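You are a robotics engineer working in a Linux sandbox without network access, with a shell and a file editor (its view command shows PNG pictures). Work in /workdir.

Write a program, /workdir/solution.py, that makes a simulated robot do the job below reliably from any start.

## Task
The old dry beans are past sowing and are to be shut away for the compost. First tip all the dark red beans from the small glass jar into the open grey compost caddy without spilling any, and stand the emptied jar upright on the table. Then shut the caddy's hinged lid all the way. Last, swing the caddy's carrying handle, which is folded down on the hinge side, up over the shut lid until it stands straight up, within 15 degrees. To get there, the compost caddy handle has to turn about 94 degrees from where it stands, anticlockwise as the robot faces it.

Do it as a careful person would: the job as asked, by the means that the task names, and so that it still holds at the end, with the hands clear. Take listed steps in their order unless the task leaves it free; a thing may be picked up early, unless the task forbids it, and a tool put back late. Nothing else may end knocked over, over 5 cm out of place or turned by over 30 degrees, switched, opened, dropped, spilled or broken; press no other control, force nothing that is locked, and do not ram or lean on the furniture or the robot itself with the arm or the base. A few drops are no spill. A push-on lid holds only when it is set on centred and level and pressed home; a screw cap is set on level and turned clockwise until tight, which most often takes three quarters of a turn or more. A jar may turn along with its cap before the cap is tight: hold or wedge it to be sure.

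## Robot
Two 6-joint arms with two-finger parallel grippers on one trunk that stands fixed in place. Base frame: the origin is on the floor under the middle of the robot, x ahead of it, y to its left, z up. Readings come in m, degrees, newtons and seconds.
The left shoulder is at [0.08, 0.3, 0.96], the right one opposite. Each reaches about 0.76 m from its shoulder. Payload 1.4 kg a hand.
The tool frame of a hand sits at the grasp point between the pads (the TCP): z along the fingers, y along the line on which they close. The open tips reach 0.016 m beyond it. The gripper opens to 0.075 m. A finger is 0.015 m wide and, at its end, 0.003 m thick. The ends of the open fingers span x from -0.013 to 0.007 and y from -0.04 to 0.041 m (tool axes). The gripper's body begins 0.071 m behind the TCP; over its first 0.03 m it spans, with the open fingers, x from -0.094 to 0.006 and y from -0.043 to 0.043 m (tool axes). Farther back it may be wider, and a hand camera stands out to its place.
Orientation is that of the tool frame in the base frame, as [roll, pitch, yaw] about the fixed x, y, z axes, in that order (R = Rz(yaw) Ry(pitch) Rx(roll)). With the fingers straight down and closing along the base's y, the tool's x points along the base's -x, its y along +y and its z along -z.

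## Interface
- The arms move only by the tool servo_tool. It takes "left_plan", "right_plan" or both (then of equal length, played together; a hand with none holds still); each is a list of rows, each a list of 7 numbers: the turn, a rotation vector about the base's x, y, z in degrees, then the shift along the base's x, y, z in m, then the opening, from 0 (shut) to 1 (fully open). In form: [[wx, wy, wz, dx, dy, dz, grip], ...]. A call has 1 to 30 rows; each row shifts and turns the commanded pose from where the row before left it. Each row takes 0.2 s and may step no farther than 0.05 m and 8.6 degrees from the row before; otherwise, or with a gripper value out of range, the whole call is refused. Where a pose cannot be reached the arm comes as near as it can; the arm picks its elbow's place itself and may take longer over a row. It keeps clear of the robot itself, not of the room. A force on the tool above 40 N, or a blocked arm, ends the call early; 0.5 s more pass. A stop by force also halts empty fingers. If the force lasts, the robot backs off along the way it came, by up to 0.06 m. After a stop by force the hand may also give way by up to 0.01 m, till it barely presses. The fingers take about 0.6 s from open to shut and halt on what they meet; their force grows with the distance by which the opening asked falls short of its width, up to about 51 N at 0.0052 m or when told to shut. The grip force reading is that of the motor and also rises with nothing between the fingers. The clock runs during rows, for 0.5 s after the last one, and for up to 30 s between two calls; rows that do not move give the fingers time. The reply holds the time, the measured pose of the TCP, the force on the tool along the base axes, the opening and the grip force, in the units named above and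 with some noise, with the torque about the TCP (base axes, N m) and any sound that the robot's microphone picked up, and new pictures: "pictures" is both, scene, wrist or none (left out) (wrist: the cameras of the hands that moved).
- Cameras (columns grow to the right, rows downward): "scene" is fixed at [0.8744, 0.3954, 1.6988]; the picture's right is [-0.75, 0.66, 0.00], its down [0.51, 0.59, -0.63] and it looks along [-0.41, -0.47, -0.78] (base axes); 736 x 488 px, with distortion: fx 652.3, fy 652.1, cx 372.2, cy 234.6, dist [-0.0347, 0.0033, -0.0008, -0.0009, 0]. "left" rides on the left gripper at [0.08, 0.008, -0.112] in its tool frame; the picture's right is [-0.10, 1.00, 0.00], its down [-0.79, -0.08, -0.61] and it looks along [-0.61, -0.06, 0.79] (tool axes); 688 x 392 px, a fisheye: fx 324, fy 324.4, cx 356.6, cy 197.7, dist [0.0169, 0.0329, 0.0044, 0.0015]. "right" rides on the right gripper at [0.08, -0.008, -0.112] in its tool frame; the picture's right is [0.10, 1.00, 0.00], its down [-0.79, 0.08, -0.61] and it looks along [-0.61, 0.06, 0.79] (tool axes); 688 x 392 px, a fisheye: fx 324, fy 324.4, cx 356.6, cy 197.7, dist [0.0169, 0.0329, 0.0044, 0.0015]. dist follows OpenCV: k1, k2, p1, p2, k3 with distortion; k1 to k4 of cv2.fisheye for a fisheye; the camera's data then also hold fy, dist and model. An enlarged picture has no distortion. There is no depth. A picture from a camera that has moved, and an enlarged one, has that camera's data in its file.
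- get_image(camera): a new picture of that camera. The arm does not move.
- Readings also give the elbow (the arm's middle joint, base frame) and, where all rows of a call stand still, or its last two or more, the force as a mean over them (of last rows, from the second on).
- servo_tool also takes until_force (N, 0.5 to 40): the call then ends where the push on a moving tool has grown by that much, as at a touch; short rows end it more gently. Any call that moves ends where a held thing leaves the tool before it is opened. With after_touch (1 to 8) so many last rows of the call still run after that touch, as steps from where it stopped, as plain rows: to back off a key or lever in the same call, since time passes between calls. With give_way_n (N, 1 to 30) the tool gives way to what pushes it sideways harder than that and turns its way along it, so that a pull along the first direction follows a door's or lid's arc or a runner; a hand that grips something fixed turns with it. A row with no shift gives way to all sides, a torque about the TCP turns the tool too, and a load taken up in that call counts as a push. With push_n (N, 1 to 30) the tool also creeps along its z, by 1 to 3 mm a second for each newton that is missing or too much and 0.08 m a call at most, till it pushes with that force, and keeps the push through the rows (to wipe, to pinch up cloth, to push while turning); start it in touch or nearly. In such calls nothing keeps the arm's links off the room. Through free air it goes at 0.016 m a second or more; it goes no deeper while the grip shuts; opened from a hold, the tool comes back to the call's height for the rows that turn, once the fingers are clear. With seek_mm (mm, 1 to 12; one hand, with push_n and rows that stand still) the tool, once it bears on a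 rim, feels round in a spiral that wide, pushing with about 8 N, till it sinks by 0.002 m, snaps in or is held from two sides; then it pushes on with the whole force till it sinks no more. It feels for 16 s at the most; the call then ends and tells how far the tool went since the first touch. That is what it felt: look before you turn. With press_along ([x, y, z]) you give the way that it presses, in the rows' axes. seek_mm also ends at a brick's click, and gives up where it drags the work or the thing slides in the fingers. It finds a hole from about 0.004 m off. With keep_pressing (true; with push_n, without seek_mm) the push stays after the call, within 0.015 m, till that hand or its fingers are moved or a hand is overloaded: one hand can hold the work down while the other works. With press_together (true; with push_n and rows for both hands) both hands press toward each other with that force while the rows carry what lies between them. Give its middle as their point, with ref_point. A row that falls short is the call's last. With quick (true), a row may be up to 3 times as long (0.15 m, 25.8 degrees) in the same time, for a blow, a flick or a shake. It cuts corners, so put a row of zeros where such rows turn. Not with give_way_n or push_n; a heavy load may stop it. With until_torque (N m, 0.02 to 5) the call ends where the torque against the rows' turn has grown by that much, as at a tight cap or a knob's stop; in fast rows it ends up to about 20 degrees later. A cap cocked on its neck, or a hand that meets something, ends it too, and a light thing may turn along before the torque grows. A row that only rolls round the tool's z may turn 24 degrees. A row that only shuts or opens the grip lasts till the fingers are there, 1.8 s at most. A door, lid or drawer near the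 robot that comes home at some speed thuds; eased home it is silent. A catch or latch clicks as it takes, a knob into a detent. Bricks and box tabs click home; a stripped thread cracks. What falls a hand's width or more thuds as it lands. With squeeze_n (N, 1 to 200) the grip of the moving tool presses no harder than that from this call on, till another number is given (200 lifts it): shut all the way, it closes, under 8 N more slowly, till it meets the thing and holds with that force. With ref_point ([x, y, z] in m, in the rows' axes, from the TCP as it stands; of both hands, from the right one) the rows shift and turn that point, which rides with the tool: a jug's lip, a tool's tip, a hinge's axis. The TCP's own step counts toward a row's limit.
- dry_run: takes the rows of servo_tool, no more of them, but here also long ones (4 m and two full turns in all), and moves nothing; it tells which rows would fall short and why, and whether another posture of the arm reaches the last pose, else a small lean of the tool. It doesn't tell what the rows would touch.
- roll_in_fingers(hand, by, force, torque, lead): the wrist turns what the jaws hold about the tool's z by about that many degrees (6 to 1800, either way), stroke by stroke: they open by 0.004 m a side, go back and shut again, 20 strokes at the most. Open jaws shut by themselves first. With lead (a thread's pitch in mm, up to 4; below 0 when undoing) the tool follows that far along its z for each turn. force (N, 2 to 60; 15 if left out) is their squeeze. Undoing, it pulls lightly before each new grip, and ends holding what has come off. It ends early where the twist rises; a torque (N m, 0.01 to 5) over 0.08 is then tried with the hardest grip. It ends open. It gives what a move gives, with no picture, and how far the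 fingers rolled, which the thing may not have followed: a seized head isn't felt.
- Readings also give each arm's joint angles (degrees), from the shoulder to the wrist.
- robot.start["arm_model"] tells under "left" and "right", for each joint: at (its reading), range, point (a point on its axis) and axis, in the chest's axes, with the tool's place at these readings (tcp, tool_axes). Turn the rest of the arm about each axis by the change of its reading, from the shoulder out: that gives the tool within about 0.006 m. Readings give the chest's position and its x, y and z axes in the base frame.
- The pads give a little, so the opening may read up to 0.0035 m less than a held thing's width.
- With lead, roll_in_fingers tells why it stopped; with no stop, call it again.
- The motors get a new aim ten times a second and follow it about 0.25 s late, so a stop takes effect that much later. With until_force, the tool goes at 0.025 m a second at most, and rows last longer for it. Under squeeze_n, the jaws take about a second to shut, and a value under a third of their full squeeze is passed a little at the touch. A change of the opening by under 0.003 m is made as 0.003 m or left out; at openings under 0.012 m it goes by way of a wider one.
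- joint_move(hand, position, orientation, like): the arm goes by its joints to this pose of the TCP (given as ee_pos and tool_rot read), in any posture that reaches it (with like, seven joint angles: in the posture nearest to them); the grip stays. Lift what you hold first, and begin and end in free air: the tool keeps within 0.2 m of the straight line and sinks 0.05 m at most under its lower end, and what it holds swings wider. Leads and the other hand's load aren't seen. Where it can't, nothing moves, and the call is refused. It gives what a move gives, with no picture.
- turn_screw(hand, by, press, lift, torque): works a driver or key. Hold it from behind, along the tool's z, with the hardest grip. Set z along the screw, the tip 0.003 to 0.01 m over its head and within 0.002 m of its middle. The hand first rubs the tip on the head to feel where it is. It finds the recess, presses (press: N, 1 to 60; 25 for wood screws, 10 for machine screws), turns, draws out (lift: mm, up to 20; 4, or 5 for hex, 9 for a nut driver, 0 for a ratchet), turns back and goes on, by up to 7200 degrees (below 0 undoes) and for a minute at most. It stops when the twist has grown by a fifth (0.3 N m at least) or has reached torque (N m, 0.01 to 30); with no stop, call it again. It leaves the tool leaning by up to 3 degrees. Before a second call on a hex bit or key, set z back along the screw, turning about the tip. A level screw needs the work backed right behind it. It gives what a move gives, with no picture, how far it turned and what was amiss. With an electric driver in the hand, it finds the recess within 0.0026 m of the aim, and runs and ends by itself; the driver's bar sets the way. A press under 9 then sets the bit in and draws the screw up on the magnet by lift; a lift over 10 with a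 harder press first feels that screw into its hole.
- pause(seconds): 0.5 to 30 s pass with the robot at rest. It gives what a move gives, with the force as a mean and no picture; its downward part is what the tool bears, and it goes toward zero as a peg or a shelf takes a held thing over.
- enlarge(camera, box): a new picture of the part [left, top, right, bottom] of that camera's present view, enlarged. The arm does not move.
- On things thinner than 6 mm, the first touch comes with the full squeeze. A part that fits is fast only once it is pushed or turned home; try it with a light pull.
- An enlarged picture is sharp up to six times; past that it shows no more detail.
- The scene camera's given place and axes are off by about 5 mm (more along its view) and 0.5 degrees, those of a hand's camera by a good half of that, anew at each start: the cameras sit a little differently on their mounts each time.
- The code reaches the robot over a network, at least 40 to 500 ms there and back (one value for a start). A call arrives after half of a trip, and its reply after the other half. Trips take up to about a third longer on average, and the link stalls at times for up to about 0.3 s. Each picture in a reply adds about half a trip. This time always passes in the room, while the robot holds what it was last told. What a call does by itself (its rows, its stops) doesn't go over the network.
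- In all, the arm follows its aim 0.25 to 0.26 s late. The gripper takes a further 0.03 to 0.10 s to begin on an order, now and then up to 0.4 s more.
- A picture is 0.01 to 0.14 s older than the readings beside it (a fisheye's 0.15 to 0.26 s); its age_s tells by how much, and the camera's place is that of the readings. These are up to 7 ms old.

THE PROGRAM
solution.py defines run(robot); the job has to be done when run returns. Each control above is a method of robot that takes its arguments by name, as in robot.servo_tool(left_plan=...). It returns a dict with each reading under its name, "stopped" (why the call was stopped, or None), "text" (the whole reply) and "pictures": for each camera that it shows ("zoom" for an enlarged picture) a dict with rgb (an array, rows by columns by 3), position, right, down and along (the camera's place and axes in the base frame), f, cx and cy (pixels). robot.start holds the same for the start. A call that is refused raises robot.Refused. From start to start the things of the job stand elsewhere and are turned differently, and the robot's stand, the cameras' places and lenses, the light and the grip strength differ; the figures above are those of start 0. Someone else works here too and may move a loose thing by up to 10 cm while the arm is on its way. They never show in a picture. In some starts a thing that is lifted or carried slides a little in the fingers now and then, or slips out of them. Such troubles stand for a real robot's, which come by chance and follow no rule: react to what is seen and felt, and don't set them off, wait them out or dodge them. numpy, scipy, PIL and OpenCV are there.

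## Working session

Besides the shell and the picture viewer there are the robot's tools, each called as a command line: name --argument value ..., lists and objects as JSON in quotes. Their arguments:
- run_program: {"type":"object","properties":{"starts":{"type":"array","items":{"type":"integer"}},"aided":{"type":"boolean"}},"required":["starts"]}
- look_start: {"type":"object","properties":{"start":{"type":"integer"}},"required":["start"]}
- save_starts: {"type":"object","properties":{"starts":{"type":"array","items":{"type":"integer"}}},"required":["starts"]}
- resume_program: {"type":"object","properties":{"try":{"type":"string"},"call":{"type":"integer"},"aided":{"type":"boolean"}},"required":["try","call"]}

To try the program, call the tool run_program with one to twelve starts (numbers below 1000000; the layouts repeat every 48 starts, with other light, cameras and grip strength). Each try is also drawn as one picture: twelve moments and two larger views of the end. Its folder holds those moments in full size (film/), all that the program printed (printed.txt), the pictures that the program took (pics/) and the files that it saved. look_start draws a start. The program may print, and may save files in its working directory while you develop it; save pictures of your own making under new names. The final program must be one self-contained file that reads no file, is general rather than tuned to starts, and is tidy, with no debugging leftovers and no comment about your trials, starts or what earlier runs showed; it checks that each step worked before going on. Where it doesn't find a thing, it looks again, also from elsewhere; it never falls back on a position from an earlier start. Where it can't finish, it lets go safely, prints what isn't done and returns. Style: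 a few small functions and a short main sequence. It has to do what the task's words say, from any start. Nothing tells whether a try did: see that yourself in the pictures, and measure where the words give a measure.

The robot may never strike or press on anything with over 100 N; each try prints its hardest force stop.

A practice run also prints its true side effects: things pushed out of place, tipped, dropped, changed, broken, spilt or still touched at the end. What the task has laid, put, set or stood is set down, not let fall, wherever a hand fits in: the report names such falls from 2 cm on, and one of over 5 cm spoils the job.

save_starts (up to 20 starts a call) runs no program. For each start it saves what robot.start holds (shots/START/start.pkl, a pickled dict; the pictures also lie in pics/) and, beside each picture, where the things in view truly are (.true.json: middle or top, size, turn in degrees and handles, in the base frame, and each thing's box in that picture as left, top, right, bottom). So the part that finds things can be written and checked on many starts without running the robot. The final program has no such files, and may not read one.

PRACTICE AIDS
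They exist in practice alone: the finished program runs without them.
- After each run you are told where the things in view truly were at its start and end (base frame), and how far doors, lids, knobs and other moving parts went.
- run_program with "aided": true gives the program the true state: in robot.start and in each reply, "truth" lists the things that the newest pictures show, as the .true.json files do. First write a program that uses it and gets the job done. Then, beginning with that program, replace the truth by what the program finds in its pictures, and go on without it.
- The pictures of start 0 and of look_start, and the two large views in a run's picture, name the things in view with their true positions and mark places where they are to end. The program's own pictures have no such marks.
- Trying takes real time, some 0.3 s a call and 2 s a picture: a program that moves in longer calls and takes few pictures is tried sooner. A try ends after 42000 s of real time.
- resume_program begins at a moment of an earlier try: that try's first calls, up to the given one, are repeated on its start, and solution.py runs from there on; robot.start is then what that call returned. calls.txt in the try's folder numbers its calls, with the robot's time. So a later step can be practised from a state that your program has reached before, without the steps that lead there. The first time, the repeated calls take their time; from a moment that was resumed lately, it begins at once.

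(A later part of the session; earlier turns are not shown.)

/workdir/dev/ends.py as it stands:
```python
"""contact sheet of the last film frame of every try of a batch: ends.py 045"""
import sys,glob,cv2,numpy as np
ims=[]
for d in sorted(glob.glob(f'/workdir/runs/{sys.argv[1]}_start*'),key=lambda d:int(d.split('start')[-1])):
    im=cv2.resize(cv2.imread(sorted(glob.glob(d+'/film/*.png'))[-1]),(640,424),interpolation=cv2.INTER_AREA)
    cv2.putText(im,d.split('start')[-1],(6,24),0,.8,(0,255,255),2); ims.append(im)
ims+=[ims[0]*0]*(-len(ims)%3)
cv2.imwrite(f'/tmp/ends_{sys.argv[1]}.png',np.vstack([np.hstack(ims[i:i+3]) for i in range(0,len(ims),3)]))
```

View /tmp/ends_051.png

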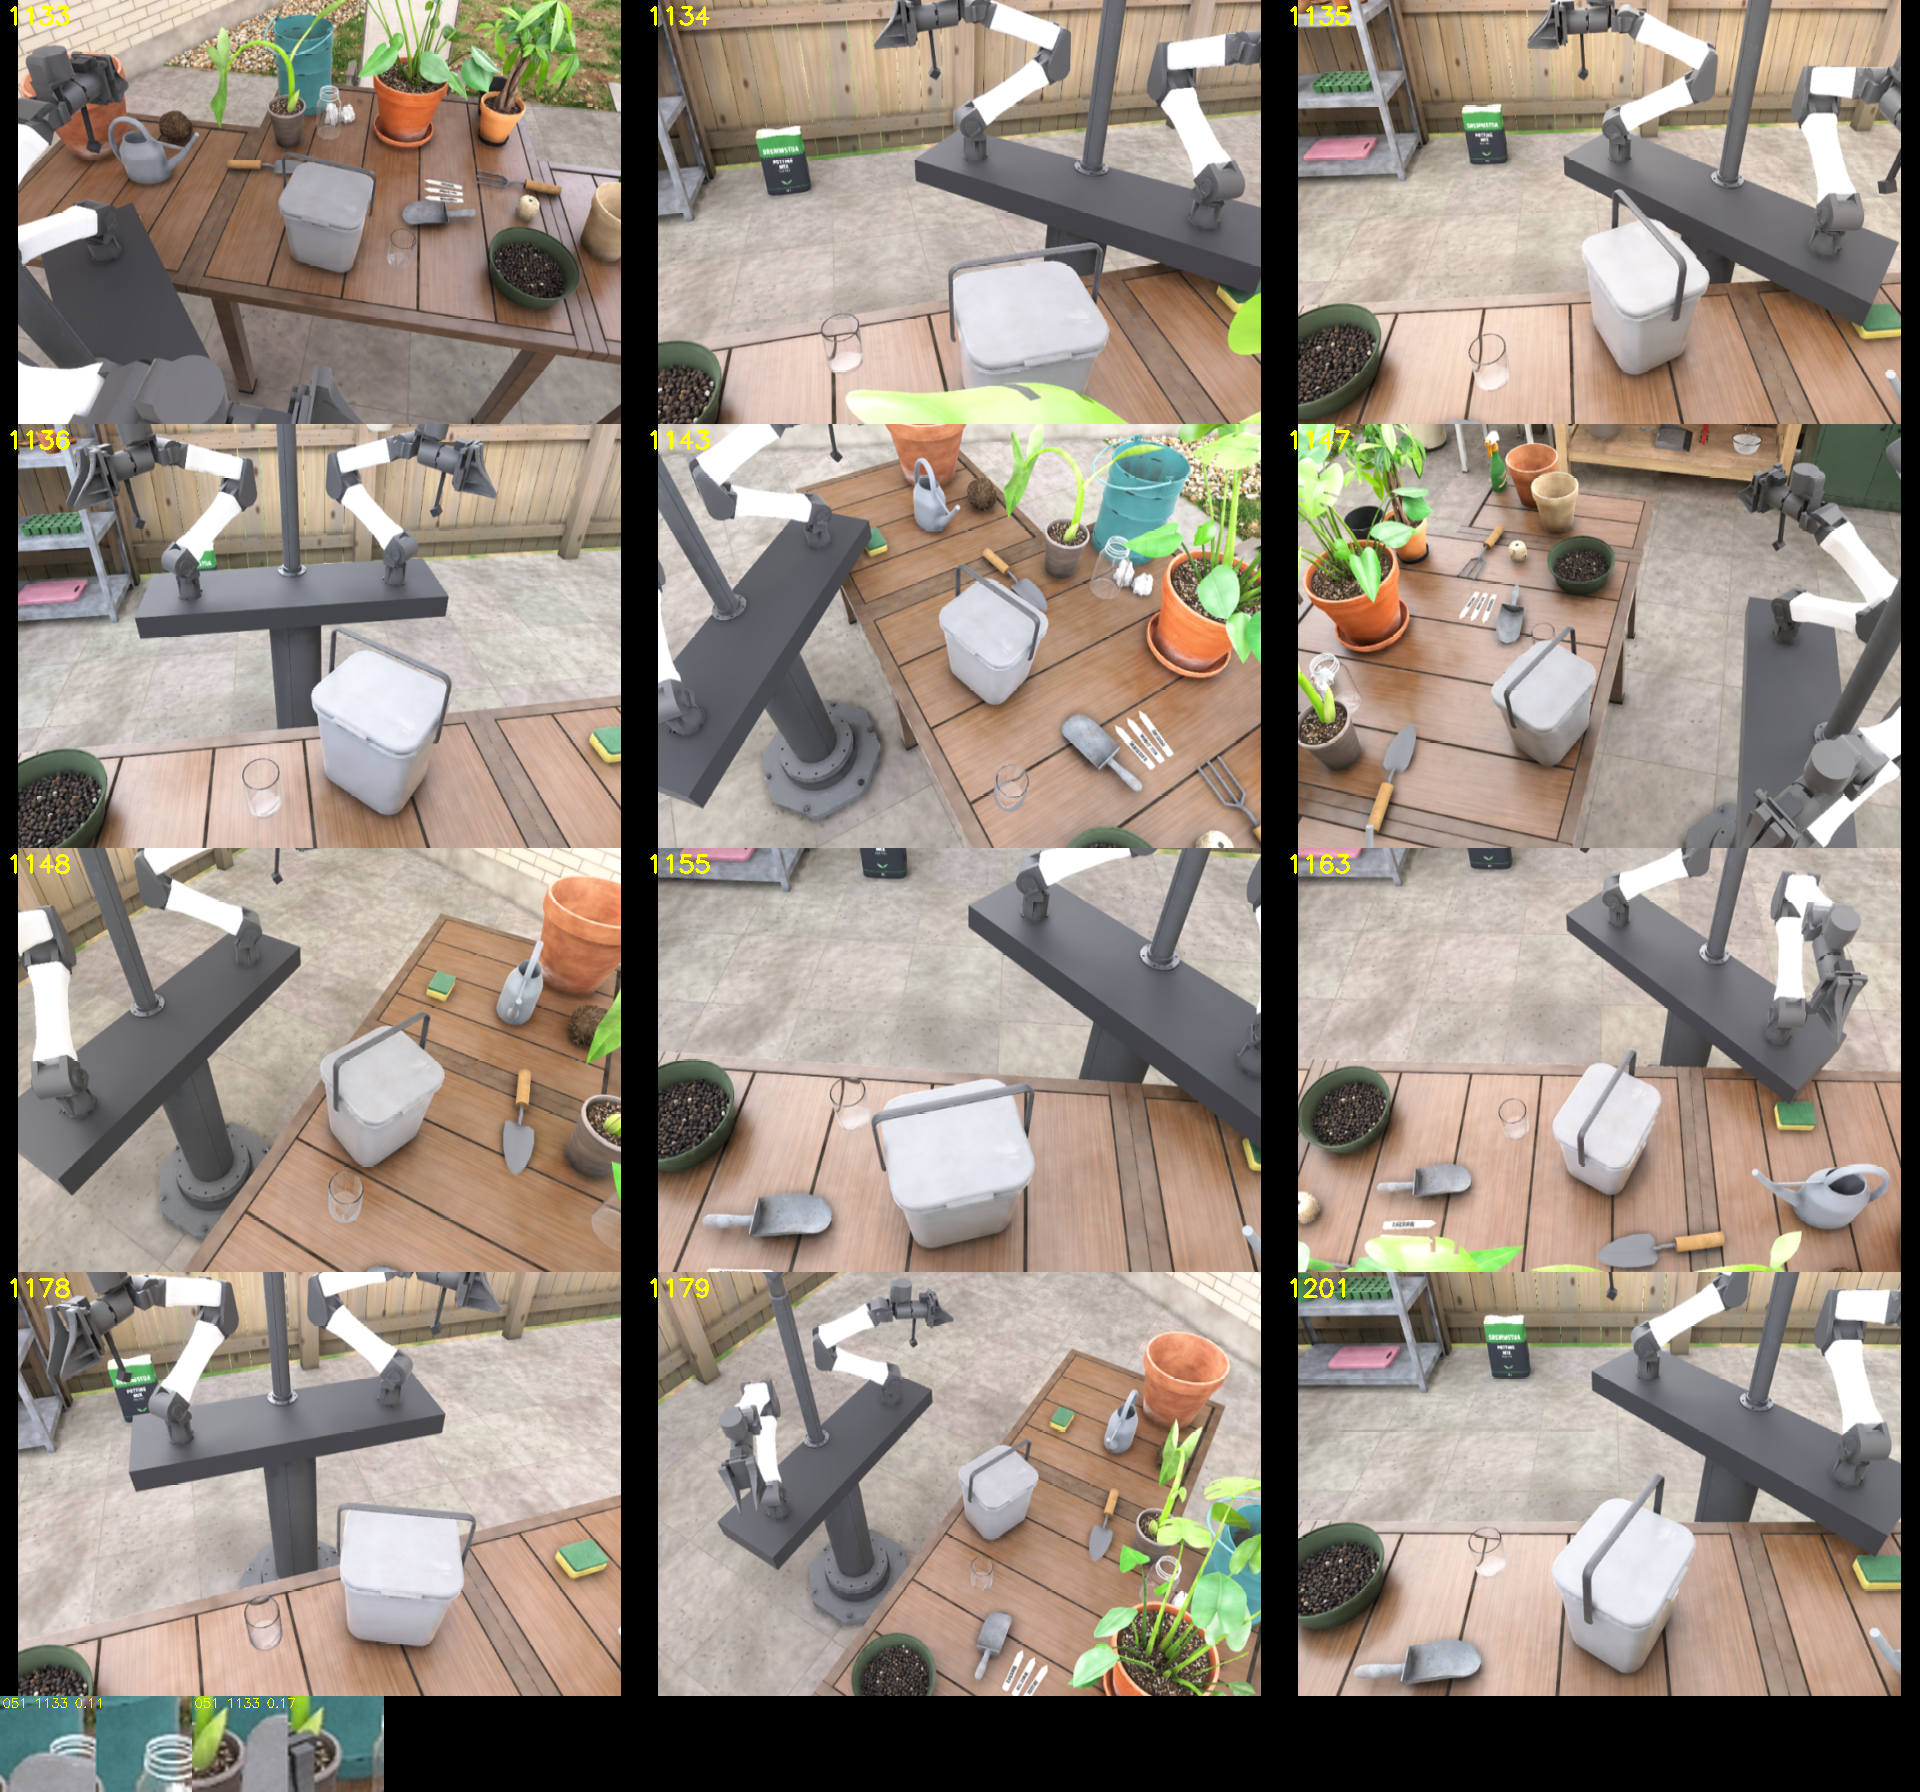

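```bash
cd /workdir; ls runs/051_start1147/pics/*.png | xargs -n1 basename | tr '\n' ' '; python - <<'EOF'
import cv2,glob,numpy as np
fs=sorted(glob.glob('runs/051_start1147/pics/*right.png'))[-6:]
ims=[]
for f in fs:
    im=cv2.resize(cv2.imread(f),(460,262),interpolation=cv2.INTER_AREA); cv2.putText(im,f[-13:-4],(4,18),0,.6,(0,255,255),2); ims.append(im)
cv2.imwrite('/tmp/p5.png',np.vstack([np.hstack(ims[i:i+3]) for i in (0,3)]))
EOF
```

```text
000_left.png 000_right.png 000_scene.png 007_scene.png 008_scene.png 010_right.png 017_scene.png 018_right.png 023_right.png 027_right.png 029_right.png 034_right.png 039_scene.png 043_scene.png 044_right.png 049_right.png 051_right.png 054_right.png 059_right.png 064_right.png 069_scene.png 070_right.png 088_right.png 101_right.png 102_scene.png 103_scene.png 109_scene.png 111_scene.png 112_scene.png 118_scene.png 127_scene.png 132_scene.png 133_right.png 135_right.png 138_right.png 145_scene.png 146_zoom.png 151_scene.png 152_zoom.png 
```

View /tmp/p5.png

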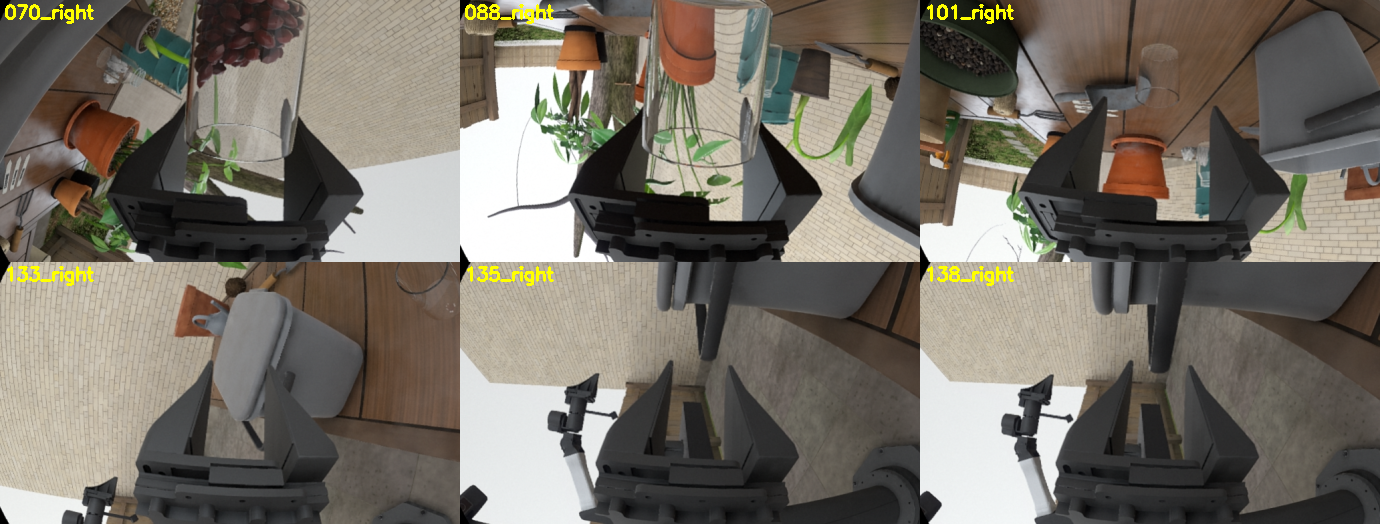

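run_program --starts '[1137,1138,1139,1140,1141,1142,1144,1145,1146,1149,1150,1151]'

```text
start 1137: the program ran to its end; ended at 278 s after 96 calls; force stops 0; side effects: none; picture: runs/052_start1137/film.png
truly, at the start (base frame, m): jar of bean seeds middle [0.771, -0.177, 0.783], turned 18.0 degrees; compost caddy middle [0.437, 0.164, 0.834], turned -148.0 degrees; patio table top [0.718, 0.173, 0.74], turned -45.0 degrees; compost caddy lid middle [0.507, 0.054, 1.019], turned to 108.0 degrees (shut 0.0, open 108.0); compost caddy handle middle [0.487, 0.085, 0.893], turned to -94.0 degrees (shut -94.0, open 94.0); sponge middle [0.152, 0.456, 0.756]; watering can middle [0.332, 0.601, 0.846], turned 135.0 degrees; garden trowel middle [0.647, 0.428, 0.755], turned -37.0 degrees
truly, at the end (base frame, m): jar of bean seeds middle [0.772, -0.177, 0.783], turned 10.0 degrees; compost caddy middle [0.439, 0.165, 0.834], turned -146.0 degrees; patio table top [0.718, 0.173, 0.74], turned -45.0 degrees; compost caddy lid middle [0.438, 0.166, 0.935], turned to -0.0 degrees (shut 0.0, open 108.0); compost caddy handle middle [0.437, 0.169, 0.994], turned to 2.6 degrees (shut -94.0, open 94.0); watering can middle [0.332, 0.601, 0.846], turned 135.0 degrees; sponge middle [0.152, 0.456, 0.756]
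truly, parts that move: compost caddy lid turns from 0 (shut) to 108 (open) degrees: 108 at the start, -0 to 108 on the way, -0 at the end; compost caddy handle turns from -94 (shut) to 94 (open) degrees: -94 at the start, -94 to 2.6 on the way, 2.6 at the end

start 1138: the program ran to its end; ended at 340 s after 158 calls; force stops 0; side effects: none; picture: runs/052_start1138/film.png
truly, at the start (base frame, m): jar of bean seeds middle [0.804, -0.152, 0.783], turned 52.0 degrees; compost caddy middle [0.483, -0.003, 0.834], turned -147.0 degrees; patio table top [0.682, 0.138, 0.74], turned -45.0 degrees; compost caddy lid middle [0.555, -0.112, 1.019], turned to 108.0 degrees (shut 0.0, open 108.0); compost caddy handle middle [0.534, -0.082, 0.893], turned to -94.0 degrees (shut -94.0, open 94.0); garden trowel middle [0.612, 0.393, 0.755], turned -37.0 degrees; watering can middle [0.297, 0.566, 0.846], turned 135.0 degrees; leaf stalk middle [0.615, 0.575, 1.02], turned to -0.0 degrees (shut 0.0, open 60.0); elephant ear plant middle [0.743, 0.488, 0.898], turned -45.0 degrees; grey clay pot middle [0.742, 0.488, 0.812], turned -45.0 degrees
truly, at the end (base frame, m): jar of bean seeds middle [0.75, -0.146, 0.783], turned 55.0 degrees; compost caddy middle [0.483, -0.003, 0.834], turned -147.0 degrees; patio table top [0.682, 0.138, 0.74], turned -45.0 degrees; compost caddy lid middle [0.482, -0.002, 0.935], turned to -0.0 degrees (shut 0.0, open 108.0); compost caddy handle middle [0.48, 0.001, 0.994], turned to 3.2 degrees (shut -94.0, open 94.0)
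truly, parts that move: compost caddy lid turns from 0 (shut) to 108 (open) degrees: 108 at the start, -0 to 108 on the way, -0 at the end; compost caddy handle turns from -94 (shut) to 94 (open) degrees: -94 at the start, -94 to 3.2 on the way, 3.2 at the end; leaf stalk turns from 0 (shut) to 60 (open) degrees: -0 at the start, -0 to -0 on the way, -0 at the end; leaf stalk turns from 0 (shut) to 60 (open) degrees: -0 at the start, -0 to -0 on the way, -0 at the end; leaf stalk turns from 0 (shut) to 60 (open) degrees: 0 at the start, 0 to 0 on the way, 0 at the end
empty_jar: the jar doesn't stand where the hand expects it

start 1139: the program ran to its end; ended at 226 s after 92 calls; force stops 0; side effects: none; picture: runs/052_start1139/film.png
truly, at the start (base frame, m): jar of bean seeds middle [0.666, -0.191, 0.783], turned -11.0 degrees; compost caddy middle [0.55, 0.071, 0.834], turned 26.0 degrees; patio table top [0.682, 0.209, 0.74], turned -45.0 degrees; compost caddy lid middle [0.494, 0.188, 1.019], turned to 108.0 degrees (shut 0.0, open 108.0); compost caddy handle middle [0.51, 0.155, 0.893], turned to -94.0 degrees (shut -94.0, open 94.0); garden trowel middle [0.612, 0.464, 0.755], turned -37.0 degrees; watering can middle [0.297, 0.636, 0.846], turned 135.0 degrees; leaf stalk middle [0.615, 0.646, 1.02], turned to -0.0 degrees (shut 0.0, open 60.0); elephant ear plant middle [0.743, 0.558, 0.898], turned -45.0 degrees; grey clay pot middle [0.742, 0.559, 0.812], turned -45.0 degrees
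truly, at the end (base frame, m): jar of bean seeds middle [0.674, -0.189, 0.783], turned -12.0 degrees; compost caddy middle [0.551, 0.071, 0.834], turned 26.0 degrees; patio table top [0.682, 0.209, 0.74], turned -45.0 degrees; compost caddy lid middle [0.551, 0.07, 0.935], turned to -0.0 degrees (shut 0.0, open 108.0); compost caddy handle middle [0.551, 0.071, 0.994], turned to -0.1 degrees (shut -94.0, open 94.0); watering can middle [0.297, 0.636, 0.846], turned 135.0 degrees; sponge middle [0.117, 0.491, 0.756]
truly, parts that move: compost caddy lid turns from 0 (shut) to 108 (open) degrees: 108 at the start, -0 to 108 on the way, -0 at the end; compost caddy handle turns from -94 (shut) to 94 (open) degrees: -94 at the start, -94 to -0.1 on the way, -0.1 at the end; leaf stalk turns from 0 (shut) to 60 (open) degrees: -0 at the start, -0 to -0 on the way, -0 at the end

start 1140: the program ran to its end; ended at 242 s after 98 calls; force stops 0; side effects: none; picture: runs/052_start1140/film.png
truly, at the start (base frame, m): jar of bean seeds middle [0.641, -0.282, 0.783], turned -98.0 degrees; compost caddy middle [0.548, 0.114, 0.834], turned 4.0 degrees; patio table top [0.78, 0.015, 0.74], turned -90.0 degrees; compost caddy lid middle [0.538, 0.244, 1.019], turned to 108.0 degrees (shut 0.0, open 108.0); compost caddy handle middle [0.541, 0.207, 0.893], turned to -94.0 degrees (shut -94.0, open 94.0); green mixing tub middle [0.61, -0.55, 0.776], turned -90.0 degrees; soil scoop middle [0.78, -0.32, 0.761], turned -80.0 degrees; sponge middle [0.58, 0.615, 0.756]
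truly, at the end (base frame, m): jar of bean seeds middle [0.648, -0.282, 0.783], turned -100.0 degrees; compost caddy middle [0.548, 0.114, 0.834], turned 4.0 degrees; patio table top [0.78, 0.015, 0.74], turned -90.0 degrees; compost caddy lid middle [0.548, 0.113, 0.935], turned to -0.0 degrees (shut 0.0, open 108.0); compost caddy handle middle [0.549, 0.109, 0.994], turned to 3.2 degrees (shut -94.0, open 94.0)
truly, parts that move: compost caddy lid turns from 0 (shut) to 108 (open) degrees: 108 at the start, -0 to 108 on the way, -0 at the end; compost caddy handle turns from -94 (shut) to 94 (open) degrees: -94 at the start, -94 to 3.2 on the way, 3.2 at the end; leaf stalk turns from 0 (shut) to 60 (open) degrees: -0 at the start, -0 to -0 on the way, -0 at the end; leaf stalk turns from 0 (shut) to 60 (open) degrees: 0 at the start, 0 to 0 on the way, 0 at the end

start 1141: the program ran to its end; ended at 241 s after 102 calls; force stops 0; side effects: none; picture: runs/052_start1141/film.png
truly, at the start (base frame, m): jar of bean seeds middle [0.769, -0.287, 0.783], turned 160.0 degrees; compost caddy middle [0.571, -0.107, 0.834], turned 55.0 degrees; compost caddy lid middle [0.464, -0.032, 1.019], turned to 108.0 degrees (shut 0.0, open 108.0); compost caddy handle middle [0.494, -0.053, 0.893], turned to -94.0 degrees (shut -94.0, open 94.0); garden trowel middle [0.647, 0.358, 0.755], turned -37.0 degrees; watering can middle [0.332, 0.53, 0.846], turned 135.0 degrees; sponge middle [0.152, 0.385, 0.756]; leaf stalk middle [0.65, 0.54, 1.02], turned to -0.0 degrees (shut 0.0, open 60.0); elephant ear plant middle [0.778, 0.452, 0.898], turned -45.0 degrees; grey clay pot middle [0.777, 0.453, 0.812], turned -45.0 degrees; elephant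 ear bulb middle [0.443, 0.717, 0.789], turned 115.0 degrees
truly, at the end (base frame, m): jar of bean seeds middle [0.776, -0.282, 0.783], turned 161.0 degrees; compost caddy middle [0.572, -0.107, 0.834], turned 55.0 degrees; compost caddy lid middle [0.572, -0.107, 0.935], turned to -0.0 degrees (shut 0.0, open 108.0); compost caddy handle middle [0.573, -0.108, 0.994], turned to 1.0 degrees (shut -94.0, open 94.0); watering can middle [0.332, 0.53, 0.846], turned 135.0 degrees; sponge middle [0.152, 0.385, 0.756]; leaf stalk middle [0.65, 0.54, 1.02], turned to -0.0 degrees (shut 0.0, open 60.0)
truly, parts that move: compost caddy lid turns from 0 (shut) to 108 (open) degrees: 108 at the start, -0 to 108 on the way, -0 at the end; compost caddy handle turns from -94 (shut) to 94 (open) degrees: -94 at the start, -94 to 1 on the way, 1 at the end; leaf stalk turns from 0 (shut) to 60 (open) degrees: -0 at the start, -0 to -0 on the way, -0 at the end

start 1142: the program ran to its end; ended at 251 s after 99 calls; force stops 0; side effects: none; picture: runs/052_start1142/film.png
truly, at the start (base frame, m): jar of bean seeds middle [0.645, -0.194, 0.783], turned 76.0 degrees; compost caddy middle [0.534, -0.008, 0.834], turned -3.0 degrees; patio table top [0.718, 0.103, 0.74], turned -45.0 degrees; compost caddy lid middle [0.541, 0.122, 1.019], turned to 108.0 degrees (shut 0.0, open 108.0); compost caddy handle middle [0.539, 0.086, 0.893], turned to -94.0 degrees (shut -94.0, open 94.0); garden trowel middle [0.647, 0.358, 0.755], turned -37.0 degrees; watering can middle [0.332, 0.53, 0.846], turned 135.0 degrees; sponge middle [0.152, 0.385, 0.756]; leaf stalk middle [0.65, 0.54, 1.02], turned to -0.0 degrees (shut 0.0, open 60.0); elephant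 ear plant middle [0.778, 0.452, 0.898], turned -45.0 degrees; grey clay pot middle [0.777, 0.453, 0.812], turned -45.0 degrees; elephant ear bulb middle [0.443, 0.717, 0.789], turned 115.0 degrees
truly, at the end (base frame, m): jar of bean seeds middle [0.648, -0.193, 0.783], turned 74.0 degrees; compost caddy middle [0.534, -0.008, 0.834], turned -3.0 degrees; patio table top [0.718, 0.103, 0.74], turned -45.0 degrees; compost caddy lid middle [0.534, -0.009, 0.935], turned to -0.0 degrees (shut 0.0, open 108.0); compost caddy handle middle [0.534, -0.011, 0.994], turned to 1.5 degrees (shut -94.0, open 94.0); watering can middle [0.332, 0.53, 0.846], turned 135.0 degrees; sponge middle [0.152, 0.385, 0.756]
truly, parts that move: compost caddy lid turns from 0 (shut) to 108 (open) degrees: 108 at the start, -0 to 108 on the way, -0 at the end; compost caddy handle turns from -94 (shut) to 94 (open) degrees: -94 at the start, -94 to 1.5 on the way, 1.5 at the end; leaf stalk turns from 0 (shut) to 60 (open) degrees: -0 at the start, -0 to -0 on the way, -0 at the end; leaf stalk turns from 0 (shut) to 60 (open) degrees: -0 at the start, -0 to -0 on the way, -0 at the end; leaf stalk turns from 0 (shut) to 60 (open) degrees: 0 at the start, 0 to 0 on the way, 0 at the end

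start 1144: the program ran to its end; ended at 301 s after 125 calls; force stops 0; side effects: none; picture: runs/052_start1144/film.png
truly, at the start (base frame, m): jar of bean seeds middle [0.282, -0.659, 0.783], turned 30.0 degrees; compost caddy middle [0.414, -0.243, 0.834], turned 7.0 degrees; patio table top [0.58, -0.385, 0.74], turned -90.0 degrees; compost caddy lid middle [0.398, -0.113, 1.019], turned to 108.0 degrees (shut 0.0, open 108.0); compost caddy handle middle [0.402, -0.15, 0.893], turned to -94.0 degrees (shut -94.0, open 94.0); sponge middle [0.38, 0.215, 0.756]; watering can middle [0.61, 0.19, 0.846], turned 90.0 degrees; extra large clay pot middle [0.73, 0.5, 0.873], turned -90.0 degrees; green mixing tub middle [0.41, -0.95, 0.776], turned -90.0 degrees; soil scoop middle [0.58, -0.72, 0.761], turned -80.0 degrees; elephant ear bulb middle [0.82, 0.244, 0.789], turned 70.0 degrees
truly, at the end (base frame, m): jar of bean seeds middle [0.288, -0.66, 0.783], turned 31.0 degrees; compost caddy middle [0.414, -0.246, 0.834], turned 9.0 degrees; patio table top [0.58, -0.385, 0.74], turned -90.0 degrees; compost caddy lid middle [0.414, -0.247, 0.935], turned to -0.0 degrees (shut 0.0, open 108.0); compost caddy handle middle [0.415, -0.249, 0.994], turned to 1.9 degrees (shut -94.0, open 94.0)
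truly, parts that move: compost caddy lid turns from 0 (shut) to 108 (open) degrees: 108 at the start, -0 to 108 on the way, -0 at the end; compost caddy handle turns from -94 (shut) to 94 (open) degrees: -94 at the start, -94 to 1.9 on the way, 1.9 at the end; leaf stalk turns from 0 (shut) to 60 (open) degrees: -0 at the start, -0 to -0 on the way, -0 at the end; leaf stalk turns from 0 (shut) to 60 (open) degrees: 0 at the start, 0 to 0 on the way, 0 at the end; leaf stalk turns from 0 (shut) to 60 (open) degrees: -0 at the start, -0 to -0 on the way, -0 at the end
empty_jar: the right arm stopped in row 4 (right hand): the held thing left the tool; the commanded pose is now the measured one

start 1145: the program ran to its end; ended at 252 s after 117 calls; force stops 0; side effects: none; picture: runs/052_start1145/film.png
truly, at the start (base frame, m): jar of bean seeds middle [0.492, -0.242, 0.783], turned -147.0 degrees; compost caddy middle [0.504, 0.074, 0.834], turned -12.0 degrees; patio table top [0.68, -0.085, 0.74], turned -90.0 degrees; compost caddy lid middle [0.531, 0.201, 1.019], turned to 108.0 degrees (shut 0.0, open 108.0); compost caddy handle middle [0.524, 0.165, 0.893], turned to -94.0 degrees (shut -94.0, open 94.0); sponge middle [0.48, 0.515, 0.756]; soil scoop middle [0.68, -0.42, 0.761], turned -80.0 degrees; green mixing tub middle [0.51, -0.65, 0.776], turned -90.0 degrees
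truly, at the end (base frame, m): jar of bean seeds middle [0.487, -0.222, 0.783], turned -151.0 degrees; compost caddy middle [0.504, 0.074, 0.834], turned -12.0 degrees; patio table top [0.68, -0.085, 0.74], turned -90.0 degrees; compost caddy lid middle [0.504, 0.073, 0.935], turned to -0.0 degrees (shut 0.0, open 108.0); compost caddy handle middle [0.504, 0.072, 0.994], turned to 1.3 degrees (shut -94.0, open 94.0)
truly, parts that move: compost caddy lid turns from 0 (shut) to 108 (open) degrees: 108 at the start, -0 to 108 on the way, -0 at the end; compost caddy handle turns from -94 (shut) to 94 (open) degrees: -94 at the start, -94 to 1.3 on the way, 1.3 at the end; leaf stalk turns from 0 (shut) to 60 (open) degrees: 0 at the start, 0 to 0 on the way, 0 at the end; leaf stalk turns from 0 (shut) to 60 (open) degrees: -0 at the start, -0 to -0 on the way, -0 at the end; leaf stalk turns from 0 (shut) to 60 (open) degrees: -0 at the start, -0 to -0 on the way, -0 at the end
empty_jar: the left arm stopped in row 5 (left hand): the held thing left the tool; the commanded pose is now the measured one

start 1146: the program ran to its end; ended at 237 s after 96 calls; force stops 0; side effects: none; picture: runs/052_start1146/film.png
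truly, at the start (base frame, m): jar of bean seeds middle [0.595, -0.155, 0.783], turned -117.0 degrees; compost caddy middle [0.489, 0.024, 0.834], turned 166.0 degrees; patio table top [0.682, 0.138, 0.74], turned -45.0 degrees; compost caddy lid middle [0.457, -0.103, 1.019], turned to 108.0 degrees (shut 0.0, open 108.0); compost caddy handle middle [0.466, -0.067, 0.893], turned to -94.0 degrees (shut -94.0, open 94.0); garden trowel middle [0.612, 0.393, 0.755], turned -37.0 degrees; watering can middle [0.297, 0.566, 0.846], turned 135.0 degrees; sponge middle [0.117, 0.421, 0.756]; leaf stalk middle [0.615, 0.575, 1.02], turned to -0.0 degrees (shut 0.0, open 60.0); elephant ear plant middle [0.743, 0.488, 0.898], turned -45.0 degrees; grey clay pot middle [0.742, 0.488, 0.812], turned -45.0 degrees
truly, at the end (base frame, m): jar of bean seeds middle [0.598, -0.153, 0.783], turned -115.0 degrees; compost caddy middle [0.489, 0.024, 0.834], turned 166.0 degrees; patio table top [0.682, 0.138, 0.74], turned -45.0 degrees; compost caddy lid middle [0.489, 0.025, 0.935], turned to -0.0 degrees (shut 0.0, open 108.0); compost caddy handle middle [0.489, 0.024, 0.994], turned to 0.4 degrees (shut -94.0, open 94.0); watering can middle [0.297, 0.566, 0.846], turned 135.0 degrees; sponge middle [0.117, 0.421, 0.756]; leaf stalk middle [0.615, 0.575, 1.02], turned to -0.0 degrees (shut 0.0, open 60.0)
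truly, parts that move: compost caddy lid turns from 0 (shut) to 108 (open) degrees: 108 at the start, -0 to 108 on the way, -0 at the end; compost caddy handle turns from -94 (shut) to 94 (open) degrees: -94 at the start, -94 to 0.4 on the way, 0.4 at the end; leaf stalk turns from 0 (shut) to 60 (open) degrees: -0 at the start, -0 to -0 on the way, -0 at the end

start 1149: the program ran to its end; ended at 232 s after 97 calls; force stops 0; side effects: none; picture: runs/052_start1149/film.png
truly, at the start (base frame, m): jar of bean seeds middle [0.603, -0.203, 0.783], turned -146.0 degrees; compost caddy middle [0.609, 0.027, 0.834], turned 79.0 degrees; compost caddy lid middle [0.481, 0.053, 1.019], turned to 108.0 degrees (shut 0.0, open 108.0); compost caddy handle middle [0.517, 0.046, 0.893], turned to -94.0 degrees (shut -94.0, open 94.0); sponge middle [0.63, 0.565, 0.756]; green mixing tub middle [0.66, -0.6, 0.776], turned -90.0 degrees
truly, at the end (base frame, m): jar of bean seeds middle [0.605, -0.2, 0.783], turned -143.0 degrees; compost caddy middle [0.609, 0.027, 0.834], turned 79.0 degrees; compost caddy lid middle [0.61, 0.027, 0.935], turned to -0.0 degrees (shut 0.0, open 108.0); compost caddy handle middle [0.608, 0.027, 0.994], turned to -0.7 degrees (shut -94.0, open 94.0)
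truly, parts that move: compost caddy lid turns from 0 (shut) to 108 (open) degrees: 108 at the start, -0 to 108 on the way, -0 at the end; compost caddy handle turns from -94 (shut) to 94 (open) degrees: -94 at the start, -94 to -0.7 on the way, -0.7 at the end; leaf stalk turns from 0 (shut) to 60 (open) degrees: -0 at the start, -0 to -0 on the way, -0 at the end

start 1150: the program ran to its end; ended at 249 s after 94 calls; force stops 0; side effects: none; picture: runs/052_start1150/film.png
truly, at the start (base frame, m): jar of bean seeds middle [0.743, -0.107, 0.783], turned 141.0 degrees; compost caddy middle [0.559, -0.016, 0.834], turned 48.0 degrees; patio table top [0.682, 0.138, 0.74], turned -45.0 degrees; compost caddy lid middle [0.461, 0.071, 1.019], turned to 108.0 degrees (shut 0.0, open 108.0); compost caddy handle middle [0.489, 0.047, 0.893], turned to -94.0 degrees (shut -94.0, open 94.0); garden trowel middle [0.612, 0.393, 0.755], turned -37.0 degrees; watering can middle [0.297, 0.566, 0.846], turned 135.0 degrees; sponge middle [0.117, 0.421, 0.756]; leaf stalk middle [0.615, 0.575, 1.02], turned to -0.0 degrees (shut 0.0, open 60.0); elephant ear plant middle [0.743, 0.488, 0.898], turned -45.0 degrees; grey clay pot middle [0.742, 0.488, 0.812], turned -45.0 degrees
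truly, at the end (base frame, m): jar of bean seeds middle [0.743, -0.105, 0.783], turned 140.0 degrees; compost caddy middle [0.562, -0.015, 0.834], turned 49.0 degrees; patio table top [0.682, 0.138, 0.74], turned -45.0 degrees; compost caddy lid middle [0.562, -0.015, 0.935], turned to -0.0 degrees (shut 0.0, open 108.0); compost caddy handle middle [0.561, -0.014, 0.994], turned to -1.0 degrees (shut -94.0, open 94.0); watering can middle [0.297, 0.566, 0.846], turned 135.0 degrees; sponge middle [0.117, 0.421, 0.756]; leaf stalk middle [0.615, 0.575, 1.02], turned to -0.0 degrees (shut 0.0, open 60.0)
truly, parts that move: compost caddy lid turns from 0 (shut) to 108 (open) degrees: 108 at the start, -0 to 108 on the way, -0 at the end; compost caddy handle turns from -94 (shut) to 94 (open) degrees: -94 at the start, -94 to -1 on the way, -1 at the end; leaf stalk turns from 0 (shut) to 60 (open) degrees: -0 at the start, -0 to -0 on the way, -0 at the end

start 1151: the program ran to its end; ended at 256 s after 102 calls; force stops 0; side effects: none; picture: runs/052_start1151/film.png
truly, at the start (base frame, m): jar of bean seeds middle [0.496, -0.244, 0.783], turned -168.0 degrees; compost caddy middle [0.51, 0.174, 0.834], turned 164.0 degrees; patio table top [0.63, 0.065, 0.74], turned -90.0 degrees; compost caddy lid middle [0.474, 0.049, 1.019], turned to 108.0 degrees (shut 0.0, open 108.0); compost caddy handle middle [0.484, 0.084, 0.893], turned to -94.0 degrees (shut -94.0, open 94.0); green mixing tub middle [0.46, -0.5, 0.776], turned -90.0 degrees; soil scoop middle [0.63, -0.27, 0.761], turned -80.0 degrees; monstera plant label middle [0.72, -0.29, 0.741], turned -86.0 degrees; money tree plant label middle [0.755, -0.29, 0.741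], turned -91.0 degrees; ball of twine middle [0.7, -0.54, 0.768], turned -90.0 degrees; sponge middle [0.43, 0.665, 0.756]; alocasia plant label middle [0.79, -0.29, 0.741], turned -96.0 degrees
truly, at the end (base frame, m): jar of bean seeds middle [0.497, -0.247, 0.783], turned -168.0 degrees; compost caddy middle [0.51, 0.174, 0.834], turned 164.0 degrees; patio table top [0.63, 0.065, 0.74], turned -90.0 degrees; compost caddy lid middle [0.51, 0.175, 0.935], turned to -0.0 degrees (shut 0.0, open 108.0); compost caddy handle middle [0.51, 0.173, 0.994], turned to -0.7 degrees (shut -94.0, open 94.0)
truly, parts that move: compost caddy lid turns from 0 (shut) to 108 (open) degrees: 108 at the start, -0 to 108 on the way, -0 at the end; compost caddy handle turns from -94 (shut) to 94 (open) degrees: -94 at the start, -94 to -0.7 on the way, -0.7 at the end; leaf stalk turns from 0 (shut) to 60 (open) degrees: -0 at the start, -0 to -0 on the way, -0 at the end; leaf stalk turns from 0 (shut) to 60 (open) degrees: 0 at the start, 0 to 0 on the way, 0 at the end; leaf stalk turns from 0 (shut) to 60 (open) degrees: 0 at the start, 0 to 0 on the way, -0 at the end; leaf stalk turns from 0 (shut) to 60 (open) degrees: 0 at the start, 0 to 0 on the way, 0 at the end; leaf stalk turns from 0 (shut) to 60 (open) degrees: 0 at the start, 0 to 0 on the way, 0 at the end; leaf stalk turns from 0 (shut) to 60 (open) degrees: 0 at the start, 0 to 0 on the way, 0 at the end
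```

```bash
cd /workdir; cmp solution.py runs/052_start1151/solution.py && echo same; cmp solution.py dev/main.py && echo same2; rm -f /tmp/stray.png; OMP_NUM_THREADS=1 python dev/stray.py 052; python dev/ends.py 052; ls -la /tmp/stray.png /tmp/ends_052.png
```

```text
same
same2
052_start1139 504 187 9 0.15
12 tries 1 spots
-rw-r--r-- 1 agent agent 4619530 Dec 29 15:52 /tmp/ends_052.png
-rw-r--r-- 1 agent agent   25138 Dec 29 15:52 /tmp/stray.png
```

View /tmp/ends_052.png

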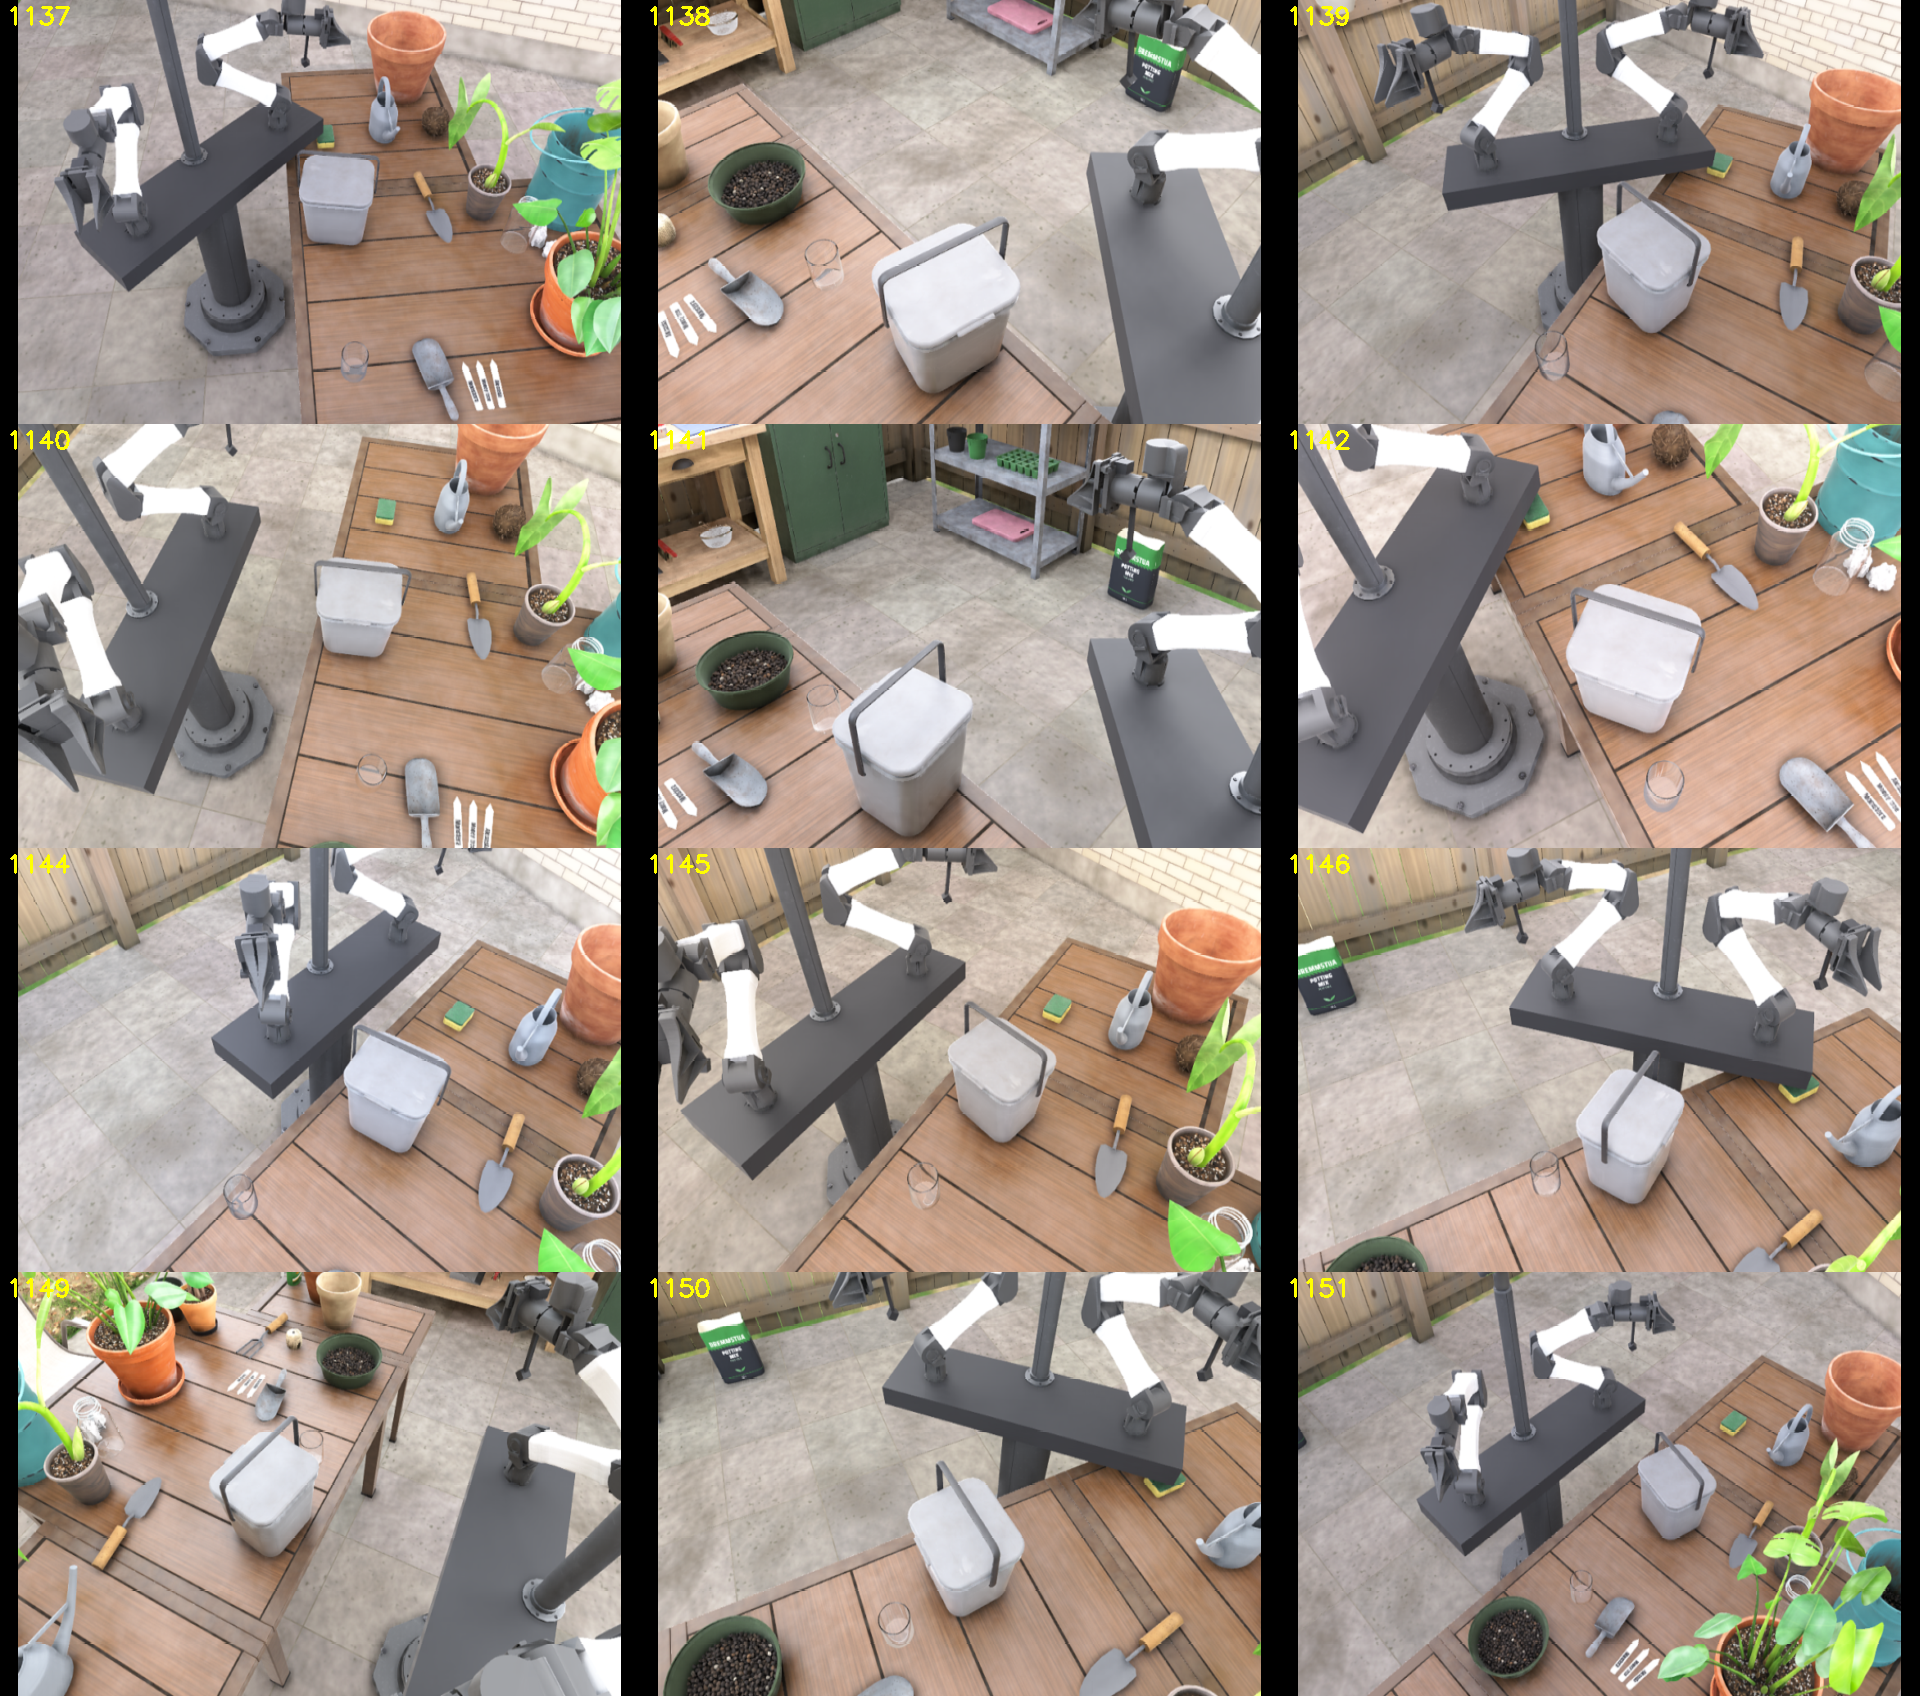

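View /tmp/stray.png

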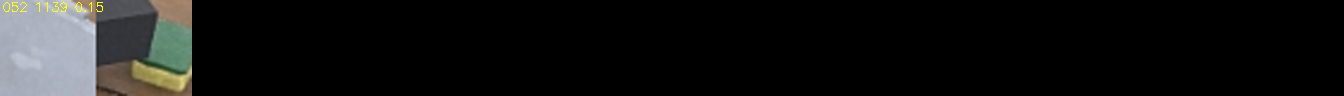

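```bash
cd /workdir; for s in 052_start1138 052_start1144 052_start1145 051_start1147; do echo "== $s"; ls runs/$s | head -20; cat runs/$s/printed.txt; grep -n -i -E "slip|left the|leaves|thud|stopped" runs/$s/calls.txt | head -10; done; echo; for d in runs/051_* runs/052_*; do echo "$d: $(tr '\n' '|' < $d/printed.txt | cut -c1-260)"; done
```

```text
== 052_start1138
calls.txt
film
film.png
pics
printed.txt
solution.py
empty_jar: the jar doesn't stand where the hand expects it
== 052_start1144
calls.txt
film
film.png
pics
printed.txt
solution.py
empty_jar: the right arm stopped in row 4 (right hand): the held thing left the tool; the commanded pose is now the measured one
== 052_start1145
calls.txt
film
film.png
pics
printed.txt
solution.py
empty_jar: the left arm stopped in row 5 (left hand): the held thing left the tool; the commanded pose is now the measured one
== 051_start1147
calls.txt
film
film.png
pics
printed.txt
solution.py
empty_jar: the right arm stopped in row 12 (right hand): the held thing left the tool; the commanded pose is now the measured one

runs/051_start1133: 
runs/051_start1134: 
runs/051_start1135: 
runs/051_start1136: 
runs/051_start1143: 
runs/051_start1147: empty_jar: the right arm stopped in row 12 (right hand): the held thing left the tool; the commanded pose is now the measured one|
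runs/051_start1148: 
runs/051_start1155: 
runs/051_start1163: 
runs/051_start1178: 
runs/051_start1179: 
runs/051_start1201: 
runs/052_start1137: 
runs/052_start1138: empty_jar: the jar doesn't stand where the hand expects it|
runs/052_start1139: 
runs/052_start1140: 
runs/052_start1141: 
runs/052_start1142: 
runs/052_start1144: empty_jar: the right arm stopped in row 4 (right hand): the held thing left the tool; the commanded pose is now the measured one|
runs/052_start1145: empty_jar: the left arm stopped in row 5 (left hand): the held thing left the tool; the commanded pose is now the measured one|
runs/052_start1146: 
runs/052_start1149: 
runs/052_start1150: 
runs/052_start1151: 
```

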